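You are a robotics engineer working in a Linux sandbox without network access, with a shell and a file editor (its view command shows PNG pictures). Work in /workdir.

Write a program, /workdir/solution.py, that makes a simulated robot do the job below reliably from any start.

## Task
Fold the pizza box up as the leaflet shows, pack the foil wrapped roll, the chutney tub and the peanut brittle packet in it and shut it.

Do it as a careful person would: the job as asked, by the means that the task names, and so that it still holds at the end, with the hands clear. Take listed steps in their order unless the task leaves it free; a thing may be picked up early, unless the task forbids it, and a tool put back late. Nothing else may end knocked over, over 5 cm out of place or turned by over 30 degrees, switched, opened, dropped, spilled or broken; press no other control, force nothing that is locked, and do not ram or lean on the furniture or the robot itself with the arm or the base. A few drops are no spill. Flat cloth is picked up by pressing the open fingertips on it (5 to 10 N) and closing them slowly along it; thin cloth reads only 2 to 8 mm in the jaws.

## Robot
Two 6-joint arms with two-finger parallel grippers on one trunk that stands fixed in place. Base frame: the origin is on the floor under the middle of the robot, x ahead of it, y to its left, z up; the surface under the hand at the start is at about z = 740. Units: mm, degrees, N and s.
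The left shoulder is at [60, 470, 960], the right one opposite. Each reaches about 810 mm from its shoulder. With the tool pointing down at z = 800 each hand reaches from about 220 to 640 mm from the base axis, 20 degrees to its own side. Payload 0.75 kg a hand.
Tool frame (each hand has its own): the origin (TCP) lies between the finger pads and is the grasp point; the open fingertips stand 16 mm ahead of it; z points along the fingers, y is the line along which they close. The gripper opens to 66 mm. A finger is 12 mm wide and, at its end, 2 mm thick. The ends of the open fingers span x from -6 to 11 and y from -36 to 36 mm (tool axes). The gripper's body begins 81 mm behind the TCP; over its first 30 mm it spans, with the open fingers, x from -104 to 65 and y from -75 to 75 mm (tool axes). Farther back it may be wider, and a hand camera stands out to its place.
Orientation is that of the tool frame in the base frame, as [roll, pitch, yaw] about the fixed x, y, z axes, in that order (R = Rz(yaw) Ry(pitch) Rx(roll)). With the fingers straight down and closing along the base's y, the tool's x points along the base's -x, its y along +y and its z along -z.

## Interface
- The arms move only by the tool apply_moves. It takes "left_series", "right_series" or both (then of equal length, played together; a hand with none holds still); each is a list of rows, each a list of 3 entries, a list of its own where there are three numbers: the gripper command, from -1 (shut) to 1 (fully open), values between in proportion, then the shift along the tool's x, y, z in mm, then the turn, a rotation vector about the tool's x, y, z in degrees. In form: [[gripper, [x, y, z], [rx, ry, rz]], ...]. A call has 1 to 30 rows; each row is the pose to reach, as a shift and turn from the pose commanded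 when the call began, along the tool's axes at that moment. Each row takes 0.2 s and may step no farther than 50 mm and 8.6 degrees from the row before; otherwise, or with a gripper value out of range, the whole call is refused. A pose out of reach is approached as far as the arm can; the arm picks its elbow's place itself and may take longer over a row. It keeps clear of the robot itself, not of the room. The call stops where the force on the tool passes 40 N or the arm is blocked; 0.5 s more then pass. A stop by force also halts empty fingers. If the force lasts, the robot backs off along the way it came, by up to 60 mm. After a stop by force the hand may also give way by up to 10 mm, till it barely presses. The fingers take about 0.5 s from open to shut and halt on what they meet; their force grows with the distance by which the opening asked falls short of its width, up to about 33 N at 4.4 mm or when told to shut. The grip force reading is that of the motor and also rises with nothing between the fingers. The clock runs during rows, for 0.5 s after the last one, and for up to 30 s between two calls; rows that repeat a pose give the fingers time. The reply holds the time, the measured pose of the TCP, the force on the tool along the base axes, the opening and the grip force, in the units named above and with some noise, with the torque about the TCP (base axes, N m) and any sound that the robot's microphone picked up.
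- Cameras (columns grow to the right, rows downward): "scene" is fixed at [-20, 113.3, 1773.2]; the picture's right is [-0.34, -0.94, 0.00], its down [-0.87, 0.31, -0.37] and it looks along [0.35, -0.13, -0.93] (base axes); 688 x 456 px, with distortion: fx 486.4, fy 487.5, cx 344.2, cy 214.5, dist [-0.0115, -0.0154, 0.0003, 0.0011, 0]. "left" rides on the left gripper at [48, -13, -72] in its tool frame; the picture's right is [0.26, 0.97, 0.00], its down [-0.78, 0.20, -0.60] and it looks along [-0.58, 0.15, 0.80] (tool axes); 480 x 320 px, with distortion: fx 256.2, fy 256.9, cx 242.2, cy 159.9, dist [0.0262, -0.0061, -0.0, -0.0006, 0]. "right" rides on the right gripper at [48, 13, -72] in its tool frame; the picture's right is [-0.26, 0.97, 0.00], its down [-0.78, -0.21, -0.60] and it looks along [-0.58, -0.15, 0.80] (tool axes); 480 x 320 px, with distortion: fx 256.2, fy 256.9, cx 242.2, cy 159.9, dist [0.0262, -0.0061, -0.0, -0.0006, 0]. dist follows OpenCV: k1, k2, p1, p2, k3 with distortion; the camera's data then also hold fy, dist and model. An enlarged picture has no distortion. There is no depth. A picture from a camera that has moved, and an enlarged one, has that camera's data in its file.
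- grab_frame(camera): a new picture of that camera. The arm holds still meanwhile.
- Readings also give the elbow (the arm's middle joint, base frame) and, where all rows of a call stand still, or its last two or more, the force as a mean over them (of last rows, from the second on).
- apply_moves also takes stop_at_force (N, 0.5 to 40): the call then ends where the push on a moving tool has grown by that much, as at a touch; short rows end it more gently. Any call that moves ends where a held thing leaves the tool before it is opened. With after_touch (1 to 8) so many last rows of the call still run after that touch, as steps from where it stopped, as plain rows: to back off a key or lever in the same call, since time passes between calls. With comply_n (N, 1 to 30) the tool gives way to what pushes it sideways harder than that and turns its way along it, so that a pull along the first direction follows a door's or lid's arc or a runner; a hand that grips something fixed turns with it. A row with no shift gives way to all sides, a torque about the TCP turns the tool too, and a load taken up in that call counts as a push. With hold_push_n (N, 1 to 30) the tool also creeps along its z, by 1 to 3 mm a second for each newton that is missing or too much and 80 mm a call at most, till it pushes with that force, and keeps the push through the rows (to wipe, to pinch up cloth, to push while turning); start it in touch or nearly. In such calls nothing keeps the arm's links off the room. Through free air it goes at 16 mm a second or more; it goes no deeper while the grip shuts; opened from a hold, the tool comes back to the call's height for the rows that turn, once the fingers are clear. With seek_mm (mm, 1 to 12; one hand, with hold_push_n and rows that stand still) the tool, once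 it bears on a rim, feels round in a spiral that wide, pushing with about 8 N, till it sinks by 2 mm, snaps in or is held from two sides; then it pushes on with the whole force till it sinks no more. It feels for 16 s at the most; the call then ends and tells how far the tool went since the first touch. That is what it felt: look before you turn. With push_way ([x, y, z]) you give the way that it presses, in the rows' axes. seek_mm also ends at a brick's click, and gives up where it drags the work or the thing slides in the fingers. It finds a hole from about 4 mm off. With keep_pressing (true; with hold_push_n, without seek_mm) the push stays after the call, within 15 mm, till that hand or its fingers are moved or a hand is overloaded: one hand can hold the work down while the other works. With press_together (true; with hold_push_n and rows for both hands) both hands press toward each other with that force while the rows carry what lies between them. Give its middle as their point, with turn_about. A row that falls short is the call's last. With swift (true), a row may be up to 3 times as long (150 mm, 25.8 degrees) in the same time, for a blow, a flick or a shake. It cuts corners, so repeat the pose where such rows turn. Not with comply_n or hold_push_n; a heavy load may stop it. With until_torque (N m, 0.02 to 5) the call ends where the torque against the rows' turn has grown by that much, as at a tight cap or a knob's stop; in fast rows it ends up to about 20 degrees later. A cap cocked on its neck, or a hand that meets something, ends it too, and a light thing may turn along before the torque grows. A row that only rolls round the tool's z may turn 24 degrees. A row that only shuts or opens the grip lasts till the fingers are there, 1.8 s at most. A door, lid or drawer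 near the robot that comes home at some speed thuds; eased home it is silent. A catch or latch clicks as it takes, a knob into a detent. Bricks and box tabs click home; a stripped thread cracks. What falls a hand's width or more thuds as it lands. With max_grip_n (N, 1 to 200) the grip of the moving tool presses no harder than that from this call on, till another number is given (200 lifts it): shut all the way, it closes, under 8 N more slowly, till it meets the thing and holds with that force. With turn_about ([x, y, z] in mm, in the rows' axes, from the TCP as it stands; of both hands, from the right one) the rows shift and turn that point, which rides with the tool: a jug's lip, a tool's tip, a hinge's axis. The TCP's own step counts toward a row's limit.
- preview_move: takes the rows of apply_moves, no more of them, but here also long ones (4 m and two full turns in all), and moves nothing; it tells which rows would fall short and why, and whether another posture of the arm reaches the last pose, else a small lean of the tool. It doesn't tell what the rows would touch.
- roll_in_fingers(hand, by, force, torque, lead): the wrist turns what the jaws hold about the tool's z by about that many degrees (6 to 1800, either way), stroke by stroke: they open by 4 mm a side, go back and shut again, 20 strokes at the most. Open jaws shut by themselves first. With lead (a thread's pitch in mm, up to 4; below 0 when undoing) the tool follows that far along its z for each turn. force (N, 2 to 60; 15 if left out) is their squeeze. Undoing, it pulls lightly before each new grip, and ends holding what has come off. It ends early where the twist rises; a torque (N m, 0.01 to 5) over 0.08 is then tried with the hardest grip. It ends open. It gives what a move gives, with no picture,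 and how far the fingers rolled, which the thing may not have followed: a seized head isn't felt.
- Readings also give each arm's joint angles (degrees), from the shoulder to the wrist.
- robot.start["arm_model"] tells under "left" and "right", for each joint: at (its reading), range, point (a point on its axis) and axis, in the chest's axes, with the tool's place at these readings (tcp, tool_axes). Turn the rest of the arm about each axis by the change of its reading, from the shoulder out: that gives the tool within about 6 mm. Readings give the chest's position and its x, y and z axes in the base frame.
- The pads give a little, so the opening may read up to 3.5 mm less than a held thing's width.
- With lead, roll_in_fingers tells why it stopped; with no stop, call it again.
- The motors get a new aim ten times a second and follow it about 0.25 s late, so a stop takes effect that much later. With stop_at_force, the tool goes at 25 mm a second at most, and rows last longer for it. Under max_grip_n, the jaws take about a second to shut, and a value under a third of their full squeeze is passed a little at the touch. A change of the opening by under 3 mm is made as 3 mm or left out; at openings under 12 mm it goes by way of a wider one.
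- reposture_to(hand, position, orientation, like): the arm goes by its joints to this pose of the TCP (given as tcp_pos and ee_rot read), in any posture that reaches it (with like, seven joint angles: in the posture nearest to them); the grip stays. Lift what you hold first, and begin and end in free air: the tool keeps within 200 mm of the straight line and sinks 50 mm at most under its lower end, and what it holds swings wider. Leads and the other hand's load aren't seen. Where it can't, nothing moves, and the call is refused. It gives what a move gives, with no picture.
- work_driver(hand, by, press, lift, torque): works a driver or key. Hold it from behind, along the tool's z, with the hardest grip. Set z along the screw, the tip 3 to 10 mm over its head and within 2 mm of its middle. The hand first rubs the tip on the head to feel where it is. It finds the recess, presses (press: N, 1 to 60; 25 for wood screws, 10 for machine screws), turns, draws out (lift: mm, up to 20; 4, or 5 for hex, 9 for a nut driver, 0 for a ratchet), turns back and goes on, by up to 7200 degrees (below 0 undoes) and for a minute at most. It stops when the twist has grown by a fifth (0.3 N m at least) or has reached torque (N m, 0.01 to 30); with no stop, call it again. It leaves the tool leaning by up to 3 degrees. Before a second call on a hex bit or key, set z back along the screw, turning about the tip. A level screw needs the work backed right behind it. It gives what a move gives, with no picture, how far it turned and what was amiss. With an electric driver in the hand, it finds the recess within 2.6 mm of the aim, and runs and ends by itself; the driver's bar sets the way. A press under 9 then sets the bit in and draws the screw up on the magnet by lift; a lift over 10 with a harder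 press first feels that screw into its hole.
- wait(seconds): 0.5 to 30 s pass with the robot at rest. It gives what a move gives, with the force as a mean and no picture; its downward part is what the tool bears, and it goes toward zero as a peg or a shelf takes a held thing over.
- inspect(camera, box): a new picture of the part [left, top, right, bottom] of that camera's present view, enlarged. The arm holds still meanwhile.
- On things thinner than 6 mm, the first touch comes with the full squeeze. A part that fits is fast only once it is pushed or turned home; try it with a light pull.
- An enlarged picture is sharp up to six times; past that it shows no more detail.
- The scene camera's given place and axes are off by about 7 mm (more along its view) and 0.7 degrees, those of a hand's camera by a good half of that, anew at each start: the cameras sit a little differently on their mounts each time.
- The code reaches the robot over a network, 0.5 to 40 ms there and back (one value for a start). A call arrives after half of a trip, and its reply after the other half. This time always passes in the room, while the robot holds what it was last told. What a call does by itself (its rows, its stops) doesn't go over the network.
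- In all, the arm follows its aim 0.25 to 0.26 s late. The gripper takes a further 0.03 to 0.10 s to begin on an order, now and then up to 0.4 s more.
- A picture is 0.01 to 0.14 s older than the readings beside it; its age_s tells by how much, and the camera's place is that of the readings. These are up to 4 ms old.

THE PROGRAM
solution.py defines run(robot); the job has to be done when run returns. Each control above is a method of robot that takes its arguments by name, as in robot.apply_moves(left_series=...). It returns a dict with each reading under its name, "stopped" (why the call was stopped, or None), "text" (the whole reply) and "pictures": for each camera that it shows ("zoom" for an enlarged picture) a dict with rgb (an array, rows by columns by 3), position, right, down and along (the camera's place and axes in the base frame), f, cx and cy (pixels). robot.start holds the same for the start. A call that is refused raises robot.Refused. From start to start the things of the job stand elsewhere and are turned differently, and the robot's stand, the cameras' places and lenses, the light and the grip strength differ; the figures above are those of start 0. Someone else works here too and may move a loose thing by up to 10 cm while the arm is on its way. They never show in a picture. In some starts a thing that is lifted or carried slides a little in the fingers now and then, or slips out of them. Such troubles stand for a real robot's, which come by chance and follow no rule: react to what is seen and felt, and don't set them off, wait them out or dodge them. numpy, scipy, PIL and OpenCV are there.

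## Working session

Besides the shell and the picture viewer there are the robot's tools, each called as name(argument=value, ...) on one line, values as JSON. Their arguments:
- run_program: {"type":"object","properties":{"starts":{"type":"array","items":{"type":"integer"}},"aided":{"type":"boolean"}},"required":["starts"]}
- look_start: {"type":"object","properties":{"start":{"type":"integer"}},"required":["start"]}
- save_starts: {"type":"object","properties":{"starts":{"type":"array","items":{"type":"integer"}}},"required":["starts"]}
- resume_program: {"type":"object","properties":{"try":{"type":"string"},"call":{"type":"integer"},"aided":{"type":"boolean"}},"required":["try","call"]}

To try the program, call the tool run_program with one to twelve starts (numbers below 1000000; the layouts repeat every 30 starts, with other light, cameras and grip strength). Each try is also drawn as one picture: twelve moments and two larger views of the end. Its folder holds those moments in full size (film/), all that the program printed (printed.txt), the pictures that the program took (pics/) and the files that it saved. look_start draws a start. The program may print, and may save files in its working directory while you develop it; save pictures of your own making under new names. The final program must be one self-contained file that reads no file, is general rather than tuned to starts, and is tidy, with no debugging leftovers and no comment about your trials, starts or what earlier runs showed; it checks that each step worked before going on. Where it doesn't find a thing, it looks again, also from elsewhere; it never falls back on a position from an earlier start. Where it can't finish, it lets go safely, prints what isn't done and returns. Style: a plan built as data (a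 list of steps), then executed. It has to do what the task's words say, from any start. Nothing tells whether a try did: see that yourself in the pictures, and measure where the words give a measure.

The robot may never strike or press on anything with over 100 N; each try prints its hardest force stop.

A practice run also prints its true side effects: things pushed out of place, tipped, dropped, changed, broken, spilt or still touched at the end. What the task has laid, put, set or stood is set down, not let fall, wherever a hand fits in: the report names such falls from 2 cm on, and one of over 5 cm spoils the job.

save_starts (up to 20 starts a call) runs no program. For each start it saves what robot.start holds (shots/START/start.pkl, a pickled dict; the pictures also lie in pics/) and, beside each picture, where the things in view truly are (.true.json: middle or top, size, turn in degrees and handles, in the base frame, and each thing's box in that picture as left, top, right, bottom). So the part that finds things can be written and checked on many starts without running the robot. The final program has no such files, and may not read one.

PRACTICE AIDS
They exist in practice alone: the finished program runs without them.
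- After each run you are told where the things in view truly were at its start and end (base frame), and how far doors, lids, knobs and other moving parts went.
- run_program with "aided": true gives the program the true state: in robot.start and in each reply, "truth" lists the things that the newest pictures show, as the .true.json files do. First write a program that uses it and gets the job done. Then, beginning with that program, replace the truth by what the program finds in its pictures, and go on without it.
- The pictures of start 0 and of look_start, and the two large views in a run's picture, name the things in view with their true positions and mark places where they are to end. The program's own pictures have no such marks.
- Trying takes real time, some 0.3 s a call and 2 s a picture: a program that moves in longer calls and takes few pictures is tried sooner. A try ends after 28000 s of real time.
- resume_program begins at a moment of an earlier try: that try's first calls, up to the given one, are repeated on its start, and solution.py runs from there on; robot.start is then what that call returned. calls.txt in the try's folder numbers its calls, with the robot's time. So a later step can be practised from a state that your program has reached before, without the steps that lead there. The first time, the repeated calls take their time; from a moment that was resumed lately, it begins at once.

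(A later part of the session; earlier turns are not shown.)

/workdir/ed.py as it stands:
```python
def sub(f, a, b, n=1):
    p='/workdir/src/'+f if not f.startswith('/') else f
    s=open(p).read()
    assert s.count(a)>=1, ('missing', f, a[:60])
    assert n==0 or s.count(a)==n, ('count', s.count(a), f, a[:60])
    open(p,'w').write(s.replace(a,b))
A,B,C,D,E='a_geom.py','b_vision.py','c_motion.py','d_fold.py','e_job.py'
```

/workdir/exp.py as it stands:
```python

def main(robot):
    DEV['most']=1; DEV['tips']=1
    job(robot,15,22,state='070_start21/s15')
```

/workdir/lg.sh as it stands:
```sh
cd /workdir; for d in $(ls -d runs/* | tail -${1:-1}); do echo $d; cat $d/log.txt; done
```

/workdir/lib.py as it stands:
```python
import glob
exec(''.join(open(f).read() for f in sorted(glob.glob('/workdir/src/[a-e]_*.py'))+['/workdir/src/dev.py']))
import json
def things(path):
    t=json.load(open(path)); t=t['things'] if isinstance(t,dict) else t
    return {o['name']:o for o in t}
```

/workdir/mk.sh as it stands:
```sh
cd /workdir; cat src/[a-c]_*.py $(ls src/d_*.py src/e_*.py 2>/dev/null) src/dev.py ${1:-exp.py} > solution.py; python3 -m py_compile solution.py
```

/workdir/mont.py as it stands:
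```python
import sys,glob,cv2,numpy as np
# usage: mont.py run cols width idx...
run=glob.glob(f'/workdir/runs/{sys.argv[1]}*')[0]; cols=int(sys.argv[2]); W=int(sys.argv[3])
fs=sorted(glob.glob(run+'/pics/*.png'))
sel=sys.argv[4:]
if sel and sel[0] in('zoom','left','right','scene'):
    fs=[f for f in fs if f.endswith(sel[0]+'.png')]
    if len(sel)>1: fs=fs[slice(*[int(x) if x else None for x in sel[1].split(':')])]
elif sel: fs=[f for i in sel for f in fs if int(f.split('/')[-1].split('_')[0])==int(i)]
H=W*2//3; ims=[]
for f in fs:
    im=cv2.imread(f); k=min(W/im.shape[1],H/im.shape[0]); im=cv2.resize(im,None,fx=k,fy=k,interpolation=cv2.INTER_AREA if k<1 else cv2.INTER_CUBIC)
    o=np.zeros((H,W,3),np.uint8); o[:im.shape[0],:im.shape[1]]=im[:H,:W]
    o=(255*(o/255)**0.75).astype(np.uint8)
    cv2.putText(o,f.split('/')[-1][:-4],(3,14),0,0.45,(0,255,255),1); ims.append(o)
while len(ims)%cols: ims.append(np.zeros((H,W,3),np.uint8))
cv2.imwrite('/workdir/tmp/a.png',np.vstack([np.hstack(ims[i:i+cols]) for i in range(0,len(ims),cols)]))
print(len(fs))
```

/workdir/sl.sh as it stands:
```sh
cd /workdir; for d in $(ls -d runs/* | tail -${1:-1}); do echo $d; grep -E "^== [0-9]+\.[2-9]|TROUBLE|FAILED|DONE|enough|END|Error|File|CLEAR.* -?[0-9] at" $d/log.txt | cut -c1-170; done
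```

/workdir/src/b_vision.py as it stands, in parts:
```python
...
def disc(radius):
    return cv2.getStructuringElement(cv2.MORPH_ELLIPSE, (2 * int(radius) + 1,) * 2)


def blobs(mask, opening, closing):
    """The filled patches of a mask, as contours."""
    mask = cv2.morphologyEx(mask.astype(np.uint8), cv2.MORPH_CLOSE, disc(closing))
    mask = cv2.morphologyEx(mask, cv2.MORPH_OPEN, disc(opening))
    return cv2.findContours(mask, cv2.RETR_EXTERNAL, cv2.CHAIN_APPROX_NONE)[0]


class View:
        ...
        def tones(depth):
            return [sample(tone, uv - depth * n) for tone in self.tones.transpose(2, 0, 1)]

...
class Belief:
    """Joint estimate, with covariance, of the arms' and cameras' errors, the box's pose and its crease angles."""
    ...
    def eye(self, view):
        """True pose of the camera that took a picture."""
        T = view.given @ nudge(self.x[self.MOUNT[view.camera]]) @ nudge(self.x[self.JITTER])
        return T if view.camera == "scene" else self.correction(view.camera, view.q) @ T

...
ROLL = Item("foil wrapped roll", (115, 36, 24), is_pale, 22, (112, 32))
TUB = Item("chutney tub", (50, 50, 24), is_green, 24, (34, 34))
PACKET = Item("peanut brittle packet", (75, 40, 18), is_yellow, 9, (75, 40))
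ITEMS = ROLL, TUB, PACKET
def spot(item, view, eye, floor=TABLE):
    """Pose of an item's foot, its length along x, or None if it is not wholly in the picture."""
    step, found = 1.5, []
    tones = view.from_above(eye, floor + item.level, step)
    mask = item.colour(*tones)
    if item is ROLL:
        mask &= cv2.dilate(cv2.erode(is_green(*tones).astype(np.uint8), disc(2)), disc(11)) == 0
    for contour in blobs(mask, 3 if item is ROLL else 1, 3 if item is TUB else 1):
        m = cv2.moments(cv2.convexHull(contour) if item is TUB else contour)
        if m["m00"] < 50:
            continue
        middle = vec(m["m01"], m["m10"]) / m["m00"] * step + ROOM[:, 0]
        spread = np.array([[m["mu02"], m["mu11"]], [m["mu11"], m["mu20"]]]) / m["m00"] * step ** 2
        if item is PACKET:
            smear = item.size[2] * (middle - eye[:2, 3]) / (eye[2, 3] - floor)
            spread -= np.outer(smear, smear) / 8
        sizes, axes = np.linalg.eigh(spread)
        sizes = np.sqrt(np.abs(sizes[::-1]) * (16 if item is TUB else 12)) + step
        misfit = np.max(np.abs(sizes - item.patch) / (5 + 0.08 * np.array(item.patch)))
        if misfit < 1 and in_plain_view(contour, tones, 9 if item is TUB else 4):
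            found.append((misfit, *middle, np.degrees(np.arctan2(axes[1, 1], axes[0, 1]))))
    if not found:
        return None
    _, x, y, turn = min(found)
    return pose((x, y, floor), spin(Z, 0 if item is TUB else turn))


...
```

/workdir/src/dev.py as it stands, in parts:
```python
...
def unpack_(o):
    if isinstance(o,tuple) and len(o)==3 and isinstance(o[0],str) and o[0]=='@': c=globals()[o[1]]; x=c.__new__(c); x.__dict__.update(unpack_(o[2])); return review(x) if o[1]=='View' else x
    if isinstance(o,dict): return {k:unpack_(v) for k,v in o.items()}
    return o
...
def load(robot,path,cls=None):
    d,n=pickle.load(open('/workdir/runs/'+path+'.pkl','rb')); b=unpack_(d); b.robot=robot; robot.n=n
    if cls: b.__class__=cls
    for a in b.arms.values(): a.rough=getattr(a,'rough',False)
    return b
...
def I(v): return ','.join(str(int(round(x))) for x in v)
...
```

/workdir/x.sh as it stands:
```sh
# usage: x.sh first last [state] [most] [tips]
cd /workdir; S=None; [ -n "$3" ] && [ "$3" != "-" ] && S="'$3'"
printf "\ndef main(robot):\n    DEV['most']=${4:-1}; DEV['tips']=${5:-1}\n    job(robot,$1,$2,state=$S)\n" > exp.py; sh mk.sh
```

```bash
sh /workdir/lg.sh | cut -c1-200
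```

```text
runs/071_start21
== 15.1 fold the near wing in (call 425, 0s)
434 grip 51.6 r -120,-243,-1 -69,-243,0 e -1,-3,-2 w 50.9 7.9 | 371,51,742 0 t0 ns=90 fs=90 inner=90 nfe=90 nbe=83 fbe=80 
435 18 50.2 r -114,-242,15 -72,-243,1 e -1,-2,-3 w 43.7 0.0 | 371,51,742 1 t0 nw=4 
442 look 88/99 371,49,0 e-3,-3,-1 ns=90 fs=90 front=91/89 top=90/89 inner=90/90 nfe=90/90 ffe=90 nbe=85 fbe=85 nw=4
450 grip 51.4 r -119,-243,-1 -71,-243,0 e -1,-3,-2 w 48.3 9.4 | 374,52,742 1 t0 
451 24 46.9 r -107,-243,19 -69,-243,2 e 1,-3,-2 w 41.4 0.2 | 377,53,742 2 t0 
458 look 88/99 376,51,1 e-3,-3,-1 nw=6
464 grip 51.1 r -119,-241,-2 -68,-241,0 e 0,-1,-2 w 51.3 8.8 | 379,54,742 2 t0 
465 28 49.3 r -111,-241,23 -70,-241,1 e -1,-1,-2 w 46.4 6.4 | nw=40 
472 look 90/99 381,53,1 e-2,-3,-1 nw=19
475 pin l -9,-191,3 36,-191,3 e -1,-1,-3 w 44.5 0.0 | 383,56,741 2 t0 ffe=90 nw=18 
476 look 90 380,53,1 e-3,-3,-1 ns=90/89 fs=90/89 ffe=90/90 nbe=85/83 fbe=85/80 nw=19/18
482 start r -118,-250,2 -52,-250,7 e -1,2,-1 w 66.1 0.5 | 383,56,742 2 t0 nw=16 
484 over r -51,-247,13 -14,-247,16 e -2,5,-1 w 36.9 0.8 | 383,57,742 2 t0 nw=160 
494 look 98/97 86/87 86/86 381,53,2 e-2,-4,-0 nw=95
== 16.1 fold the far wing in (call 494, 1075s)
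502 grip 51.6 r 69,-243,0 118,-243,-2 e 0,-3,-3 w 48.6 8.8 | 383,56,742 2 t0 nw=94 
503 18 47.9 r 69,-244,1 109,-244,14 e -2,-4,-3 w 42.6 0.1 | 382,56,742 1 t0 
510 look 96/97 379,54,0 e-2,-3,-1
519 grip 51.6 r 67,-241,0 117,-241,-2 e -2,-1,-3 w 50.2 8.6 | 380,57,742 0 t0 fw=2 
520 18 49.5 r 67,-241,1 113,-241,16 e -2,-1,-2 w 49.0 8.5 | fw=25 
527 look 96/96 377,53,-0 e-2,-4,-0 fw=7
533 grip 51.0 r 68,-241,0 116,-241,-2 e -2,-1,-3 w 48.3 7.9 | 378,56,742 0 t0 fw=8 
534 30 46.1 r 69,-241,1 105,-242,21 e -1,-1,-3 w 41.0 3.5 | 377,57,742 -1 t0 fw=38 
541 look 97/97 373,53,-1 e-2,-4,-0 fw=16
544 pin l -39,-189,4 5,-189,4 e -2,1,-2 w 44.5 0.0 | 375,57,742 -1 t0 fw=16 
545 look 96 373,53,-1 e-2,-4,-0 fw=16/16 nw=95/94
552 start r 52,-252,9 117,-251,4 e 0,1,1 w 64.2 1.4 | fw=19 
554 over r 13,-253,19 50,-253,17 e 1,-1,2 w 36.5 1.3 | 377,56,742 -2 t0 fw=152 
564 look 96/97 88/76 88/76 375,52,-2 e-2,-3,0 fw=91
== 17.1 fold the flap in (call 564, 1226s)
571 grip 52.0 r -3,-293,0 -3,-343,-2 e -3,-1,-2 w 49.4 8.7 | 377,55,741 -2 t0 top=89 fw=89 
572 18 48.7 r -2,-296,1 -2,-336,14 e -2,-2,-3 w 42.2 0.1 | 377,58,741 -2 t0 flap=3 
579 look 96/99 376,58,-2 e-2,-3,0 flap=4/3
587 grip 51.7 r -1,-294,1 -2,-343,-1 e -2,-2,-2 w 48.3 10.0 | 378,61,742 -2 t0 
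588 25 46.8 r -1,-297,1 -1,-333,18 e -1,-3,-3 w 39.9 0.2 | 378,64,742 -2 t0 flap=8 
595 look 96/99 377,64,-2 e-2,-4,0 flap=8/8
603 grip 51.3 r -2,-295,0 -2,-342,-2 e -2,-1,-2 w 47.1 10.0 | 379,69,742 -2 t0 
604 31 44.6 r -2,-291,1 -2,-325,21 e -2,2,-3 w 39.1 0.0 | 382,79,742 -2 t0 
611 look 96/98 380,78,-2 e-2,-4,-0
620 look 98 368,45,-0 e-2,-4,-0 top=90/87 inner=90/92
627 grip 51.4 r -1,-294,1 -1,-342,-2 e -1,-1,-2 w 48.3 9.5 | 371,49,742 0 t0 top=87 inner=93 
628 29 46.1 r -1,-295,2 -1,-330,21 e -1,-1,-3 w 39.1 0.0 | 371,55,742 0 t0 
635 look 95/98 369,55,-0 e-3,-4,-0
643 grip 51.1 r -3,-293,0 -4,-342,-1 e -3,-1,-2 w 48.6 9.9 | 372,59,741 0 t0 
644 33 45.8 r -1,-296,2 -2,-330,23 e -2,-3,-3 w 40.3 2.1 | 372,64,742 0 t0 flap=42 
651 look 94/99 370,63,0 e-2,-4,-1 flap=19/18
654 pin l -24,-185,4 22,-185,4 e -1,0,-2 w 45.6 0.0 | 372,67,741 1 t0 flap=18 
655 look 93 370,63,0 e-2,-4,-1 fw=91/89
662 start r 2,-282,42 1,-335,6 e 2,-1,1 w 64.6 0.6 | 372,67,742 1 t0 flap=22 
664 over r 1,-264,54 1,-295,33 e 1,-1,1 w 36.9 0.8 | flap=100 
674 look 97/100 97/100 97/100 369,63,0 e-3,-4,-1 flap=58/58
== 18.1 fold the back wall up (call 674, 1464s)
677 pin l -34,13,2 26,12,2 e -4,2,-4 w 60.8 0.1 | 372,67,741 1 t0 front=89 
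678 look 97 369,63,0 e-3,-4,-1
683 wing r -76,-222,26 -78,-222,26 e 0,0,-1 w 2.3 11.4 | nw=91 flap=57 
685 up r -78,-133,126 -80,-133,126 e -2,-1,-5 w 2.3 11.6 | 371,68,741 0 t0 top=80 inner=99 lid=8 nbe=86 nw=89 
690 look 94 42 369,64,0 e-2,-4,0 top=90/80 inner=90/99 back=17/18 nbe=85/86 fbe=85/85
694 pushed r 26,-74,196 -25,-74,196 e 0,-2,-1 w 50.9 0.0 | back=88 
699 look 97 56 369,63,0 e-2,-5,0 back=38/39
703 look 97 369,63,0 e-2,-4,0
== 19.1 pack the foil wrapped roll (call 703, 1550s)
707 spot f 608,96 d3,5,1 true 615,104,752
713 took l 228,27,9 259,42,9 e 0,0,0 w 35.0 5.7 | 371,67,741 0 t0 back=38 fbe=85 
717 down l 191,193,10 216,218,10 e -2,-1,2 w 35.0 5.4 | 
== 19.2 pack the foil wrapped roll (call 721, 1584s)
enough
END sim 1583.6 real 348 cpu 10
```

```bash
cd /workdir && sh x.sh 19 22 071_start21/s19_2 2
```

```text
(no output)
```

resume_program(try="071_start21", call=721, aided=true)

```text
start 21: the program ran to its end; ended at 1705 s after 81 calls; force stops 0; side effects: none; picture: runs/072_start21/film.png
truly, at the start (base frame, mm): pizza box middle [455.0, -211.0, 741.0], turned 150.0 degrees; foil wrapped roll middle [615.0, 104.0, 752.0], turned -63.0 degrees; pizza box inside top [454.0, -213.0, 743.0], turned 150.0 degrees; chutney tub middle [504.0, 83.0, 752.0], turned 119.0 degrees; peanut brittle packet middle [387.0, 126.0, 749.0], turned -120.0 degrees; pizza box right back ear middle [306.0, -254.0, 741.0], turned to 0.0 degrees (shut 90.0, open 0.0); pizza box right side middle [362.0, -157.0, 741.0], turned to -0.0 degrees (shut 90.0, open 0.0); pizza box back wall middle [398.0, -308.0, 741.0], turned to -0.0 degrees (shut 90.0, open 0.0); pizza box right lid wing middle [259.0, -355.0, 741.0], turned to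 0.0 degrees (shut 90.0, open 0.0); pizza box right front ear middle [419.0, -60.0, 741.0], turned to -0.0 degrees (shut 90.0, open 0.0); pizza box lid middle [344.0, -401.0, 741.0], turned to 0.0 degrees (shut 90.0, open 0.0); pizza box front wall middle [511.0, -114.0, 741.0], turned to -0.0 degrees (shut 90.0, open 0.0); pizza box left back ear middle [491.0, -362.0, 741.0], turned to 0.0 degrees (shut 90.0, open 0.0); pizza box left side middle [547.0, -265.0, 741.0], turned to -0.0 degrees (shut 90.0, open 0.0); pizza box wall top middle [526.0, -89.0, 741.0], turned to -0.0 degrees (shut 90.0, open 0.0); pizza box left lid wing middle [426.0, -453.0, 741.0], turned to 0.0 degrees (shut 90.0, open 0.0)
truly, at the end (base frame, mm): pizza box middle [372.0, 67.0, 741.0], turned -180.0 degrees; foil wrapped roll middle [377.0, 27.0, 755.0], turned 0.0 degrees; pizza box inside top [372.0, 66.0, 743.0], turned -180.0 degrees; chutney tub middle [407.0, 91.0, 755.0], turned 27.0 degrees; peanut brittle packet middle [386.0, 226.0, 749.0], turned 178.0 degrees; pizza box lid flap middle [373.0, -185.0, 895.0], turned to 57.3 degrees (shut 90.0, open 0.0); pizza box wall top middle [371.0, 151.0, 793.0], turned to 80.1 degrees (shut 90.0, open 0.0); pizza box right front ear middle [318.0, 150.0, 768.0], turned to 89.6 degrees (shut 90.0, open 0.0); pizza box front wall middle [371.0, 154.0, 767.0], turned to 89.5 degrees (shut 90.0, open 0.0); pizza box inner wall middle [371.0, 147.0, 768.0], turned to 99.0 degrees (shut 90.0, open 0.0); pizza box left front ear middle [424.0, 151.0, 768.0], turned to 89.8 degrees (shut 90.0, open 0.0)
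truly, parts that move: pizza box right back ear turns from 90 (shut) to 0 (open) degrees: 0 at the start, 0 to 89.4 on the way, 86.9 at the end; pizza box right side turns from 90 (shut) to 0 (open) degrees: -0 at the start, -0 to 89.5 on the way, 88.8 at the end; pizza box back wall turns from 90 (shut) to 0 (open) degrees: -0 at the start, -0.1 to 87.9 on the way, 38.5 at the end; pizza box right lid wing turns from 90 (shut) to 0 (open) degrees: 0 at the start, 0 to 160.2 on the way, 89.7 at the end; pizza box right front ear turns from 90 (shut) to 0 (open) degrees: -0 at the start, -0 to 89.6 on the way, 89.6 at the end; pizza box lid turns from 90 (shut) to 0 (open) degrees: 0 at the start, -1.3 to 9.4 on the way, -0.1 at the end; pizza box front wall turns from 90 (shut) to 0 (open) degrees: -0 at the start, -0 to 89.7 on the way, 89.5 at the end; pizza box left back ear turns from 90 (shut) to 0 (open) degrees: 0 at the start, 0 to 86.3 on the way, 85.2 at the end
```

```bash
sh /workdir/lg.sh | cut -c1-200
```

```text
runs/072_start21
== 19.1 pack the foil wrapped roll (call 721, 0s)
725 spot f 569,265 d1,6,1 true 574,274,752
728 took l 212,221,3 188,196,3 e -1,0,-3 w 35.3 3.4 | 371,67,741 0 t0 ns=89 fs=89 front=90 top=80 inner=99 back=38 nbe=87 fbe=85 fw=89 flap=57 
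734 down l 0,-24,10 0,-59,10 e 0,-1,2 w 35.0 5.2 | nw=90 
739 look 96 369,63,0 e-2,-4,0 ns=90 fs=90 front=91/90 top=90/80 inner=90/99 back=38 nfe=90/90 ffe=90 nbe=85 fbe=85 fw=91 nw=95 flap=58/57
== 20.1 pack the chutney tub (call 740, 1613s)
744 spot c 503,214 d1,1,0 true 506,220,752
752 took l 135,178,7 135,131,7 e 0,2,1 w 47.1 6.0 | nfe=90 ffe=90 
754 down l 35,47,10 35,0,10 e -1,0,2 w 47.1 5.9 | 372,67,741 0 t0 
759 look 96 369,63,0 e-3,-4,0 ffe=90/90
== 21.1 pack the peanut brittle packet (call 760, 1640s)
765 spot p 382,212 None true 384,216,749
768 spot p 382,212 None true 384,216,749
771 spot p 382,212 d6,4,-16 true 384,216,749
775 took l 12,131,7 25,174,6 e -1,0,1 w 44.5 5.7 | 
TROUBLE 775 the fingers missed the peanut brittle packet
779 look 97 369,63,0 e-3,-4,0
== 21.2 pack the peanut brittle packet (call 779, 1672s)
784 spot p 383,216 None true 384,220,749
787 spot p 383,216 None true 384,220,749
790 spot p 383,216 d7,4,-18 true 384,220,749
798 took l 14,137,6 28,179,6 e 0,0,0 w 44.5 4.8 | 
TROUBLE 798 the fingers missed the peanut brittle packet
802 look 97 369,63,0 e-3,-4,0
== 21.3 pack the peanut brittle packet (call 802, 1705s)
enough
END sim 1704.7 real 61 cpu 4
```

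```bash
cd /workdir && python3 mont.py 072 3 400 left && ls runs/072_start21/pics | tr '\n' ' '
```

```text
8
790_scene.json 790_scene.png 793_left.json 793_left.png 807_zoom.json 807_zoom.png 808_scene.json 808_scene.png 809_scene.json 809_scene.png 812_left.json 812_left.png 827_zoom.json 827_zoom.png 828_scene.json 828_scene.png 829_scene.json 829_scene.png 833_left.json 833_left.png 836_left.json 836_left.png 839_left.json 839_left.png 847_zoom.json 847_zoom.png 848_scene.json 848_scene.png 852_left.json 852_left.png 855_left.json 855_left.png 858_left.json 858_left.png 870_zoom.json 870_zoom.png 
```

View /workdir/tmp/a.png

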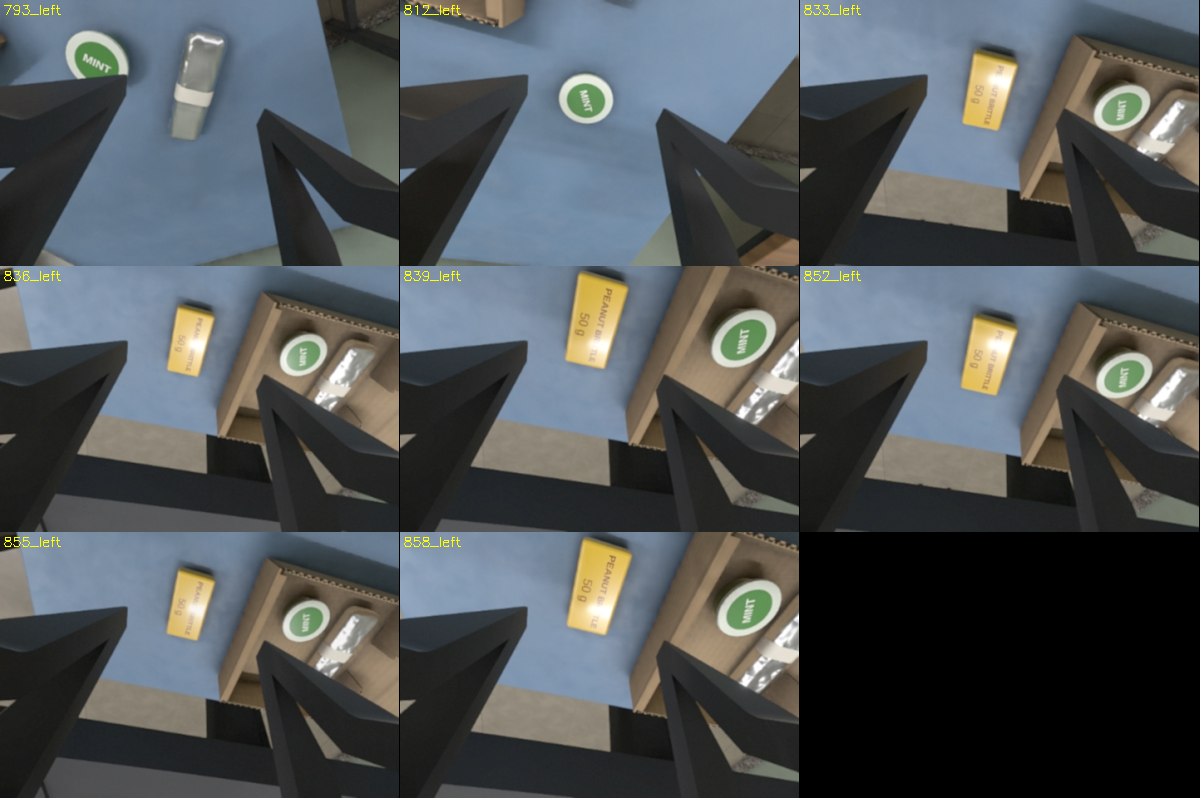

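```bash
cd /workdir && python3 - <<'EOF'
from ed import *
sub(B,"""    for contour in blobs(mask, 3""","""    if item is PACKET:
        glare = (tones[2] > 0.4) & (tones[0] > 0.2)
        mask |= glare & (cv2.dilate(cv2.erode(mask.astype(np.uint8), disc(1)), disc(10)) > 0)
    for contour in blobs(mask, 3""")
sub(B,"cv2.convexHull(contour) if item is TUB else contour","contour if item is ROLL else cv2.convexHull(contour)")
EOF
cat > tspot.py <<'EOF'
# offline check of spot() on hand-camera dumps; usage: tspot.py RUNGLOB
import sys
from lib import *
for f in sorted(f for g in sys.argv[1:] for f in glob.glob(f'runs/{g}*/spot*.pkl')):
    d=unpack_(pickle.load(open(f,'rb'))); b=Belief(d['chains']); b.x,b.P=d['after']; v=d['views'][0]; out=f[5:8]+' '+f.split('/')[-1][4:-4]
    T={i:d['truth'][i.name] for i in ITEMS if i.name in d['truth']}
    if not T: continue
    item=min(T,key=lambda i:np.linalg.norm(d['where'][:2,3]-T[i]['centre'][:2])); o=T[item]
    s=spot(item,v,b.eye(v),d['where'][2,3])
    print(out,item.name[0],None if s is None else I([*(s[:2,3]-o['centre'][:2]),0 if item is TUB else (np.degrees(np.arctan2(s[1,0],s[0,0]))-o['yaw']+90)%180-90]),end=' | ')
EOF
python3 tspot.py 066 07; ls *.py
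```

```text
066 32 c -4,-4,0 | 066 52 p -3,-2,0 | 070 398 c -2,-3,0 | 071 707 f -4,-3,0 | 072 725 f -4,-3,1 | 072 744 c -2,-5,0 | 072 765 p -4,-4,0 | 072 768 p -4,-4,0 | 072 771 p -3,-4,-3 | 072 784 p -4,-4,-1 | 072 787 p -4,-4,0 | 072 790 p -3,-4,-4 | ed.py
exp.py
lib.py
mont.py
ov.py
solution.py
tspot.py
```

```bash
cd /workdir && sh x.sh 21 22 072_start21/s21 1
```

```text
(no output)
```

resume_program(try="072_start21", call=760, aided=true)

```text
start 21: the program ran to its end; ended at 1758 s after 54 calls; force stops 0; side effects: none; picture: runs/073_start21/film.png
truly, at the start (base frame, mm): pizza box middle [455.0, -211.0, 741.0], turned 150.0 degrees; foil wrapped roll middle [615.0, 104.0, 752.0], turned -63.0 degrees; pizza box inside top [454.0, -213.0, 743.0], turned 150.0 degrees; chutney tub middle [504.0, 83.0, 752.0], turned 119.0 degrees; peanut brittle packet middle [387.0, 126.0, 749.0], turned -120.0 degrees; pizza box right back ear middle [306.0, -254.0, 741.0], turned to 0.0 degrees (shut 90.0, open 0.0); pizza box right side middle [362.0, -157.0, 741.0], turned to -0.0 degrees (shut 90.0, open 0.0); pizza box back wall middle [398.0, -308.0, 741.0], turned to -0.0 degrees (shut 90.0, open 0.0); pizza box right lid wing middle [259.0, -355.0, 741.0], turned to 0.0 degrees (shut 90.0, open 0.0); pizza box right front ear middle [419.0, -60.0, 741.0], turned to -0.0 degrees (shut 90.0, open 0.0); pizza box lid middle [344.0, -401.0, 741.0], turned to 0.0 degrees (shut 90.0, open 0.0); pizza box front wall middle [511.0, -114.0, 741.0], turned to -0.0 degrees (shut 90.0, open 0.0); pizza box left back ear middle [491.0, -362.0, 741.0], turned to 0.0 degrees (shut 90.0, open 0.0); pizza box left side middle [547.0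, -265.0, 741.0], turned to -0.0 degrees (shut 90.0, open 0.0); pizza box wall top middle [526.0, -89.0, 741.0], turned to -0.0 degrees (shut 90.0, open 0.0); pizza box left lid wing middle [426.0, -453.0, 741.0], turned to 0.0 degrees (shut 90.0, open 0.0)
truly, at the end (base frame, mm): pizza box middle [372.0, 70.0, 741.0], turned -179.0 degrees; pizza box wall top middle [372.0, 153.0, 793.0], turned to 79.8 degrees (shut 90.0, open 0.0); pizza box right front ear middle [319.0, 152.0, 767.0], turned to 89.6 degrees (shut 90.0, open 0.0); pizza box front wall middle [371.0, 156.0, 767.0], turned to 89.5 degrees (shut 90.0, open 0.0); pizza box inner wall middle [372.0, 149.0, 769.0], turned to 99.3 degrees (shut 90.0, open 0.0); pizza box lid flap middle [372.0, 145.0, 772.0], turned to 87.5 degrees (shut 90.0, open 0.0)
truly, parts that move: pizza box right back ear turns from 90 (shut) to 0 (open) degrees: 0 at the start, 0 to 90 on the way, 89.4 at the end; pizza box right side turns from 90 (shut) to 0 (open) degrees: -0 at the start, -0 to 89.2 on the way, 89.2 at the end; pizza box back wall turns from 90 (shut) to 0 (open) degrees: -0 at the start, -0 to 90.5 on the way, 87.5 at the end; pizza box right lid wing turns from 90 (shut) to 0 (open) degrees: 0 at the start, 0 to 89.7 on the way, 89.7 at the end; pizza box right front ear turns from 90 (shut) to 0 (open) degrees: -0 at the start, -0 to 90.7 on the way, 89.6 at the end; pizza box lid turns from 90 (shut) to 0 (open) degrees: 0 at the start, -0.2 to 92.2 on the way, 92.2 at the end; pizza box front wall turns from 90 (shut) to 0 (open) degrees: -0 at the start, -0 to 90.5 on the way, 89.5 at the end; pizza box left back ear turns from 90 (shut) to 0 (open) degrees: 0 at the start, 0 to 90 on the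 way, 89.4 at the end
```

```bash
sh /workdir/lg.sh | cut -c1-200
```

```text
runs/073_start21
== 21.1 pack the peanut brittle packet (call 760, 0s)
765 spot p 382,212 d-3,0,-0 true 384,216,749
772 took l 11,130,6 11,169,6 e 1,1,0 w 39.9 3.6 | 372,67,741 0 t0 ns=89 fs=89 front=90 top=80 inner=99 back=38 ffe=90 nbe=87 fbe=85 fw=89 
774 down l -15,25,8 -55,25,9 e 0,1,1 w 39.9 3.8 | nw=90 
779 look 96 369,63,0 e-3,-4,0 ns=90 fs=90 front=91/90 top=90/80 inner=90/99 back=38 nfe=90/90 ffe=90/90 nbe=85 fbe=85 fw=91 nw=95 flap=58/57
== 22.1 shut the lid (call 780, 1675s)
784 rim l -27,75,55 27,75,55 e 0,-1,-1 w 54.7 0.0 | nfe=90 
785 look 96 369,63,0 e-3,-4,0 ns=90/89 fs=90/89 back=38/38 nbe=85/87 fbe=85/85
790 pushed r 24,-14,96 -27,-14,96 e -2,2,4 w 50.9 0.0 | back=90 lid=59 nbe=90 flap=57 
793 look 99 369,63,0 e-3,-4,0 back=90/90 lid=62/60 nbe=85/90 fbe=85/90 fw=91/89 nw=95/90
795 take l -1,88,98 -1,36,103 e -1,0,0 w 51.7 0.1 | lid=67 fbe=90 
798 (70, 75) l 0,86,85 0,39,98 e 0,2,-1 w 49.0 0.2 | lid=70 flap=68 
799 (71, 92) l 1,79,78 1,41,95 e 1,2,-2 w 41.4 0.7 | lid=72 flap=85 
800 (72, 112) l 2,71,74 3,43,94 e 2,4,-1 w 33.8 1.1 | 373,66,741 0 t0 back=89 lid=74 flap=100 
801 (76, 108, 26) l 3,74,65 3,46,84 e 3,4,-1 w 34.6 2.0 | lid=78 flap=96 
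802 (80, 104, 22) l 2,75,58 2,47,75 e 2,2,-1 w 33.4 0.1 | 373,67,741 0 t0 lid=82 
804 press l -1,87,53 -1,38,53 e -1,2,-3 w 48.6 0.1 | 372,70,741 1 t0 lid=92 flap=88 
814 look 99/92 86/70 99/92 370,65,0 e-2,-5,-1 lid=92 flap=88/88
DONE call 814
END sim 1757.8 real 64 cpu 3
```

View /workdir/runs/073_start21/film.png

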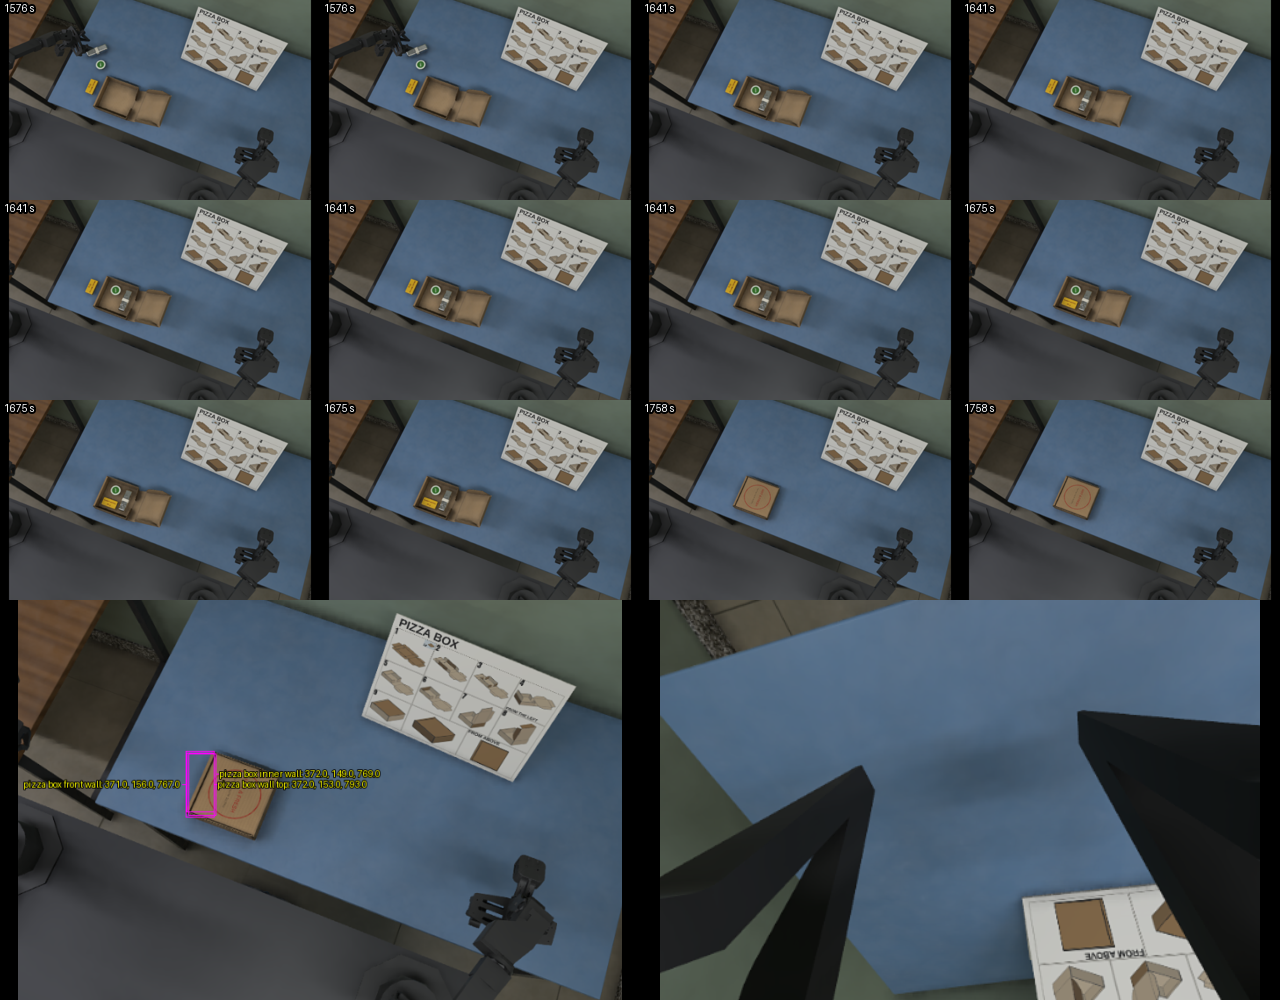

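```bash
cd /workdir; mkdir -p bak && cp -r src bak/src073
```

```text
(no output)
```

```bash
cd /workdir && sh x.sh 0 22 - 9
```

```text
(no output)
```

run_program(starts=[5,18,15,11], aided=true)

```text
start 5: the program ran to its end; ended at 924 s after 404 calls; force stops 0; side effects: none; picture: runs/074_start5/film.png
truly, at the start (base frame, mm): pizza box middle [360.0, -133.0, 741.0], turned -157.0 degrees; foil wrapped roll middle [238.0, 164.0, 752.0], turned 86.0 degrees; pizza box inside top [361.0, -135.0, 743.0], turned -157.0 degrees; chutney tub middle [522.0, 68.0, 752.0], turned 86.0 degrees; peanut brittle packet middle [430.0, 229.0, 749.0], turned -8.0 degrees; pizza box back wall middle [405.0, -237.0, 741.0], turned to -0.0 degrees (shut 90.0, open 0.0); pizza box left side middle [459.0, -91.0, 741.0], turned to -0.0 degrees (shut 90.0, open 0.0); pizza box left back ear middle [503.0, -194.0, 741.0], turned to 0.0 degrees (shut 90.0, open 0.0); pizza box right side middle [262.0, -176.0, 741.0], turned to -0.0 degrees (shut 90.0, open 0.0); pizza box front wall middle [316.0, -30.0, 741.0], turned to -0.0 degrees (shut 90.0, open 0.0); pizza box right back ear middle [306.0, -278.0, 741.0], turned to 0.0 degrees (shut 90.0, open 0.0); pizza box left front ear middle [414.0, 12.0, 741.0], turned to -0.0 degrees (shut 90.0, open 0.0); pizza box wall top middle [305.0, -4.0, 741.0], turned to -0.0 degrees (shut 90.0, open 0.0); pizza box right front ear middle [218.0, -72.0, 741.0], turned to -0.0 degrees (shut 90.0, open 0.0); pizza box lid middle [447.0, -335.0, 741.0], turned to 0.0 degrees (shut 90.0, open 0.0); pizza box inner wall middle [293.0, 22.0, 741.0], turned to -0.0 degrees (shut 90.0, open 0.0)
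truly, at the end (base frame, mm): pizza box middle [371.0, -107.0, 741.0], turned 179.0 degrees; foil wrapped roll middle [275.0, 211.0, 752.0], turned 0.0 degrees; pizza box inside top [371.0, -109.0, 743.0], turned 179.0 degrees; chutney tub middle [535.0, 220.0, 752.0], turned 85.0 degrees; peanut brittle packet middle [430.0, 229.0, 749.0], turned -8.0 degrees; pizza box lid flap middle [365.0, -429.0, 742.0], turned to 0.0 degrees (shut 90.0, open 0.0); pizza box right lid wing middle [270.0, -328.0, 742.0], turned to 0.0 degrees (shut 90.0, open 0.0); pizza box lid middle [367.0, -327.0, 742.0], turned to -0.0 degrees (shut 90.0, open 0.0); pizza box left lid wing middle [464.0, -332.0, 742.0], turned to 0.0 degrees (shut 90.0, open 0.0); pizza box right back ear middle [311.0, -193.0, 772.0], turned to 82.8 degrees (shut 90.0, open 0.0); pizza box back wall middle [369.0, -220.0, 742.0], turned to 0.0 degrees (shut 90.0, open 0.0)
truly, parts that move: pizza box back wall turns from 90 (shut) to 0 (open) degrees: -0 at the start, -0 to 0.2 on the way, 0 at the end; pizza box left side turns from 90 (shut) to 0 (open) degrees: -0 at the start, -0 to 142 on the way, 80.8 at the end; pizza box left back ear turns from 90 (shut) to 0 (open) degrees: 0 at the start, -15.7 to 145.1 on the way, 84.1 at the end; pizza box right side turns from 90 (shut) to 0 (open) degrees: -0 at the start, -0 to 142.7 on the way, 79.4 at the end; pizza box front wall turns from 90 (shut) to 0 (open) degrees: -0 at the start, -0.4 to 67.7 on the way, 10.5 at the end; pizza box right back ear turns from 90 (shut) to 0 (open) degrees: 0 at the start, -18.1 to 142.8 on the way, 82.8 at the end; pizza box left front ear turns from 90 (shut) to 0 (open) degrees: -0 at the start, -15.8 to 143.1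 on the way, 83 at the end; pizza box wall top turns from 90 (shut) to 0 (open) degrees: -0 at the start, -2.6 to 5.7 on the way, -1 at the end
FAILED fold the front wall up

start 18: the program ran to its end; ended at 110 s after 59 calls; force stops 0; side effects: none; picture: runs/074_start18/film.png
truly, at the start (base frame, mm): pizza box middle [249.0, -238.0, 741.0], turned 170.0 degrees; foil wrapped roll middle [535.0, 38.0, 752.0], turned 145.0 degrees; pizza box inside top [249.0, -240.0, 743.0], turned 170.0 degrees; chutney tub middle [449.0, -65.0, 752.0], turned -12.0 degrees; peanut brittle packet middle [262.0, 76.0, 749.0], turned -91.0 degrees; pizza box left back ear middle [335.0, -367.0, 741.0], turned to 0.0 degrees (shut 90.0, open 0.0); pizza box inner wall middle [279.0, -71.0, 741.0], turned to -0.0 degrees (shut 90.0, open 0.0); pizza box left lid wing middle [305.0, -474.0, 741.0], turned to 0.0 degrees (shut 90.0, open 0.0); pizza box wall top middle [274.0, -99.0, 741.0], turned to -0.0 degrees (shut 90.0, open 0.0); pizza box front wall middle [269.0, -128.0, 741.0], turned to -0.0 degrees (shut 90.0, open 0.0); pizza box left side middle [355.0, -257.0, 741.0], turned to -0.0 degrees (shut 90.0, open 0.0); pizza box right front ear middle [163.0, -109.0, 741.0], turned to -0.0 degrees (shut 90.0, open 0.0); leaflet middle [661.0, -312.0, 873.0], turned -72.0 degrees; pizza box back wall middle [229.0, -349.0, 741.0], turned to -0.0 degrees (shut 90.0, open 0.0); pizza box lid middle [211.0, -454.0, 741.0], turned to 0.0 degrees (shut 90.0, open 0.0); pizza box left front ear middle [374.0, -146.0, 741.0], turned to -0.0 degrees (shut 90.0, open 0.0)
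truly, at the end (base frame, mm): pizza box middle [249.0, -238.0, 741.0], turned 170.0 degrees; foil wrapped roll middle [535.0, 38.0, 752.0], turned 145.0 degrees; pizza box inside top [249.0, -240.0, 743.0], turned 170.0 degrees; chutney tub middle [449.0, -65.0, 752.0], turned -12.0 degrees; peanut brittle packet middle [262.0, 76.0, 749.0], turned -91.0 degrees; pizza box lid flap middle [193.0, -555.0, 741.0], turned to 0.0 degrees (shut 90.0, open 0.0); pizza box left lid wing middle [305.0, -474.0, 741.0], turned to 0.0 degrees (shut 90.0, open 0.0); pizza box lid middle [211.0, -454.0, 741.0], turned to 0.0 degrees (shut 90.0, open 0.0); pizza box left back ear middle [335.0, -367.0, 741.0], turned to 0.0 degrees (shut 90.0, open 0.0); pizza box back wall middle [229.0, -349.0, 741.0], turned to -0.0 degrees (shut 90.0, open 0.0); pizza box left side middle [355.0, -257.0, 741.0], turned to -0.0 degrees (shut 90.0, open 0.0)
truly, parts that move: pizza box left back ear turns from 90 (shut) to 0 (open) degrees: 0 at the start, 0 to 0 on the way, 0 at the end; pizza box inner wall turns from 90 (shut) to 0 (open) degrees: -0 at the start, -0 to -0 on the way, -0 at the end; pizza box left lid wing turns from 90 (shut) to 0 (open) degrees: 0 at the start, 0 to 0 on the way, 0 at the end; pizza box wall top turns from 90 (shut) to 0 (open) degrees: -0 at the start, -0 to -0 on the way, -0 at the end; pizza box front wall turns from 90 (shut) to 0 (open) degrees: -0 at the start, -0 to -0 on the way, -0 at the end; pizza box left side turns from 90 (shut) to 0 (open) degrees: -0 at the start, -0 to -0 on the way, -0 at the end; pizza box right front ear turns from 90 (shut) to 0 (open) degrees: -0 at the start, -0 to -0 on the way, -0 at the end; pizza box back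 wall turns from 90 (shut) to 0 (open) degrees: -0 at the start, -0 to -0 on the way, -0 at the end
FAILED check the arms against the cameras

start 15: the program ran to its end; ended at 1630 s after 749 calls; force stops 1, the hardest at 40 N; side effects: none; picture: runs/074_start15/film.png
truly, at the start (base frame, mm): pizza box middle [326.0, -214.0, 741.0], turned 176.0 degrees; foil wrapped roll middle [442.0, 170.0, 752.0], turned -71.0 degrees; pizza box inside top [326.0, -216.0, 743.0], turned 176.0 degrees; chutney tub middle [386.0, 30.0, 752.0], turned -7.0 degrees; peanut brittle packet middle [248.0, 192.0, 749.0], turned -26.0 degrees; pizza box left side middle [433.0, -221.0, 741.0], turned to -0.0 degrees (shut 90.0, open 0.0); pizza box back wall middle [319.0, -326.0, 741.0], turned to -0.0 degrees (shut 90.0, open 0.0); pizza box front wall middle [334.0, -102.0, 741.0], turned to -0.0 degrees (shut 90.0, open 0.0); pizza box left back ear middle [426.0, -333.0, 741.0], turned to 0.0 degrees (shut 90.0, open 0.0); pizza box right side middle [220.0, -207.0, 741.0], turned to -0.0 degrees (shut 90.0, open 0.0); pizza box left front ear middle [441.0, -109.0, 741.0], turned to -0.0 degrees (shut 90.0, open 0.0); pizza box inner wall middle [337.0, -45.0, 741.0], turned to -0.0 degrees (shut 90.0, open 0.0); pizza box wall top middle [336.0, -73.0, 741.0], turned to -0.0 degrees (shut 90.0, open 0.0); pizza box right back ear middle [212.0, -319.0, 741.0], turned to 0.0 degrees (shut 90.0, open 0.0); pizza box right front ear middle [227.0, -95.0, 741.0], turned to -0.0 degrees (shut 90.0, open 0.0); leaflet middle [626.0, -267.0, 873.0], turned -99.0 degrees
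truly, at the end (base frame, mm): pizza box middle [374.0, 60.0, 741.0], turned 180.0 degrees; pizza box wall top middle [375.0, 143.0, 793.0], turned to 78.4 degrees (shut 90.0, open 0.0); pizza box right front ear middle [322.0, 144.0, 767.0], turned to 89.6 degrees (shut 90.0, open 0.0); pizza box front wall middle [375.0, 147.0, 767.0], turned to 89.6 degrees (shut 90.0, open 0.0); pizza box inner wall middle [375.0, 140.0, 769.0], turned to 100.6 degrees (shut 90.0, open 0.0); pizza box lid flap middle [375.0, 135.0, 773.0], turned to 88.0 degrees (shut 90.0, open 0.0)
truly, parts that move: pizza box left side turns from 90 (shut) to 0 (open) degrees: -0 at the start, -0 to 142.3 on the way, 89.2 at the end; pizza box back wall turns from 90 (shut) to 0 (open) degrees: -0 at the start, -1.1 to 90.5 on the way, 87.8 at the end; pizza box front wall turns from 90 (shut) to 0 (open) degrees: -0 at the start, -0.2 to 90.6 on the way, 89.6 at the end; pizza box left back ear turns from 90 (shut) to 0 (open) degrees: 0 at the start, -16.5 to 146.7 on the way, 89.4 at the end; pizza box right side turns from 90 (shut) to 0 (open) degrees: -0 at the start, -0 to 139.6 on the way, 89.2 at the end; pizza box left front ear turns from 90 (shut) to 0 (open) degrees: -0 at the start, -16.6 to 144.4 on the way, 89.6 at the end; pizza box inner wall turns from 90 (shut) to 0 (open) degrees: -0 at the start, -0 to 149.4 on the way, 100.6 at the end; pizza box wall top turns from 90 (shut) to 0 (open) degrees: -0 at the start, -0.5 to 91.7 on the way, 78.4 at the end

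start 11: the program ran to its end; ended at 59 s after 41 calls; force stops 0; side effects: none; picture: runs/074_start11/film.png
truly, at the start (base frame, mm): pizza box middle [383.0, -116.0, 741.0], turned 176.0 degrees; foil wrapped roll middle [588.0, 205.0, 752.0], turned 161.0 degrees; pizza box inside top [383.0, -118.0, 743.0], turned 176.0 degrees; chutney tub middle [416.0, 208.0, 752.0], turned -101.0 degrees; peanut brittle packet middle [579.0, 107.0, 749.0], turned 173.0 degrees; pizza box right side middle [276.0, -109.0, 741.0], turned to -0.0 degrees (shut 90.0, open 0.0); pizza box right back ear middle [269.0, -220.0, 741.0], turned to 0.0 degrees (shut 90.0, open 0.0); pizza box back wall middle [375.0, -228.0, 741.0], turned to -0.0 degrees (shut 90.0, open 0.0); pizza box right front ear middle [284.0, 3.0, 741.0], turned to -0.0 degrees (shut 90.0, open 0.0); pizza box front wall middle [390.0, -4.0, 741.0], turned to -0.0 degrees (shut 90.0, open 0.0); pizza box inner wall middle [394.0, 53.0, 741.0], turned to -0.0 degrees (shut 90.0, open 0.0); pizza box wall top middle [392.0, 25.0, 741.0], turned to -0.0 degrees (shut 90.0, open 0.0); pizza box left side middle [490.0, -123.0, 741.0], turned to -0.0 degrees (shut 90.0, open 0.0); pizza box left back ear middle [482.0, -235.0, 741.0], turned to 0.0 degrees (shut 90.0, open 0.0); pizza box left front ear middle [497.0, -11.0, 741.0], turned to -0.0 degrees (shut 90.0, open 0.0); pizza box lid middle [368.0, -335.0, 741.0], turned to 0.0 degrees (shut 90.0, open 0.0)
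truly, at the end (base frame, mm): pizza box middle [383.0, -116.0, 741.0], turned 176.0 degrees; foil wrapped roll middle [588.0, 205.0, 752.0], turned 161.0 degrees; pizza box inside top [383.0, -118.0, 743.0], turned 176.0 degrees; chutney tub middle [416.0, 208.0, 752.0], turned -101.0 degrees; peanut brittle packet middle [579.0, 107.0, 749.0], turned 173.0 degrees; pizza box left front ear middle [497.0, -11.0, 741.0], turned to -0.0 degrees (shut 90.0, open 0.0); pizza box inner wall middle [394.0, 53.0, 741.0], turned to -0.0 degrees (shut 90.0, open 0.0); pizza box wall top middle [392.0, 25.0, 741.0], turned to -0.0 degrees (shut 90.0, open 0.0); pizza box lid flap middle [361.0, -437.0, 741.0], turned to 0.0 degrees (shut 90.0, open 0.0); pizza box front wall middle [390.0, -4.0, 741.0], turned to -0.0 degrees (shut 90.0, open 0.0); pizza box right lid wing middle [271.0, -332.0, 741.0], turned to 0.0 degrees (shut 90.0, open 0.0); pizza box lid middle [368.0, -335.0, 741.0], turned to 0.0 degrees (shut 90.0, open 0.0); pizza box left side middle [490.0, -123.0, 741.0], turned to -0.0 degrees (shut 90.0, open 0.0); pizza box right front ear middle [284.0, 3.0, 741.0], turned to -0.0 degrees (shut 90.0, open 0.0); pizza box left lid wing middle [465.0, -345.0, 741.0], turned to 0.0 degrees (shut 90.0, open 0.0); pizza box right back ear middle [269.0, -220.0, 741.0], turned to 0.0 degrees (shut 90.0, open 0.0)
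truly, parts that move: pizza box right side turns from 90 (shut) to 0 (open) degrees: -0 at the start, -0 to -0 on the way, -0 at the end; pizza box right back ear turns from 90 (shut) to 0 (open) degrees: 0 at the start, 0 to 0 on the way, 0 at the end; pizza box back wall turns from 90 (shut) to 0 (open) degrees: -0 at the start, -0 to -0 on the way, -0 at the end; pizza box right front ear turns from 90 (shut) to 0 (open) degrees: -0 at the start, -0 to -0 on the way, -0 at the end; pizza box front wall turns from 90 (shut) to 0 (open) degrees: -0 at the start, -0 to -0 on the way, -0 at the end; pizza box inner wall turns from 90 (shut) to 0 (open) degrees: -0 at the start, -0 to -0 on the way, -0 at the end; pizza box wall top turns from 90 (shut) to 0 (open) degrees: -0 at the start, -0 to -0 on the way, -0 at the end; pizza box left side turns from 90 (shut) to 0 (open) degrees: -0 at the start, -0 to -0 on the way, -0 at the end
FAILED put the foil wrapped roll out of the way
```

```bash
sh /workdir/sl.sh 4
```

```text
runs/074_start11
TROUBLE 37 the foil wrapped roll is not where it was
TROUBLE 37 the left hand cannot reach [585. 203. 937.]
== 2.2 put the foil wrapped roll out of the way (call 37, 58s)
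TROUBLE 38 the foil wrapped roll is not where it was
TROUBLE 38 the left hand cannot reach [585. 203. 937.]
== 2.3 put the foil wrapped roll out of the way (call 38, 58s)
TROUBLE 39 the foil wrapped roll is not where it was
TROUBLE 39 the left hand cannot reach [585. 203. 937.]
== 2.4 put the foil wrapped roll out of the way (call 39, 58s)
TROUBLE 40 the foil wrapped roll is not where it was
TROUBLE 40 the left hand cannot reach [585. 203. 937.]
== 2.5 put the foil wrapped roll out of the way (call 40, 58s)
TROUBLE 41 the foil wrapped roll is not where it was
TROUBLE 41 the left hand cannot reach [585. 203. 937.]
FAILED put the foil wrapped roll out of the way the foil wrapped roll is not where it was; then the left hand cannot reach [585. 203. 937.]
END sim 57.7 real 32 cpu 4
runs/074_start15
TROUBLE 77 stopped in row 5 (right hand): the force on the tool passed its limit at 40 N (the readings are from after the stop)
== 5.2 slide the blank into place (call 80, 149s)
DONE call 749
END sim 1629.7 real 837 cpu 27
runs/074_start18
TROUBLE 17 right hand out of reach, approached as far as the arm can: row 2 (row 2: the arm would meet the robot's body
== 1.2 check the arms against the cameras (call 20, 37s)
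TROUBLE 39 right hand out of reach, approached as far as the arm can: row 3 (row 3: the arm would meet the robot's body
== 1.3 check the arms against the cameras (call 42, 78s)
TROUBLE 56 right hand out of reach, approached as far as the arm can: row 2 (row 2: the arm would meet the robot's body
FAILED check the arms against the cameras right hand out of reach, approached as far as the arm can: row 2 (row 2: the arm would meet the robot's body
END sim 110.0 real 49 cpu 4
runs/074_start5
TROUBLE 122 the left hand cannot reach [356.  43. 770.]
== 7.2 loosen the inner wall (call 125, 250s)
== 12.2 fold the front wall up (call 347, 792s)
== 12.3 fold the front wall up (call 382, 876s)
FAILED fold the front wall up it did not come out right
END sim 924.2 real 482 cpu 17
```

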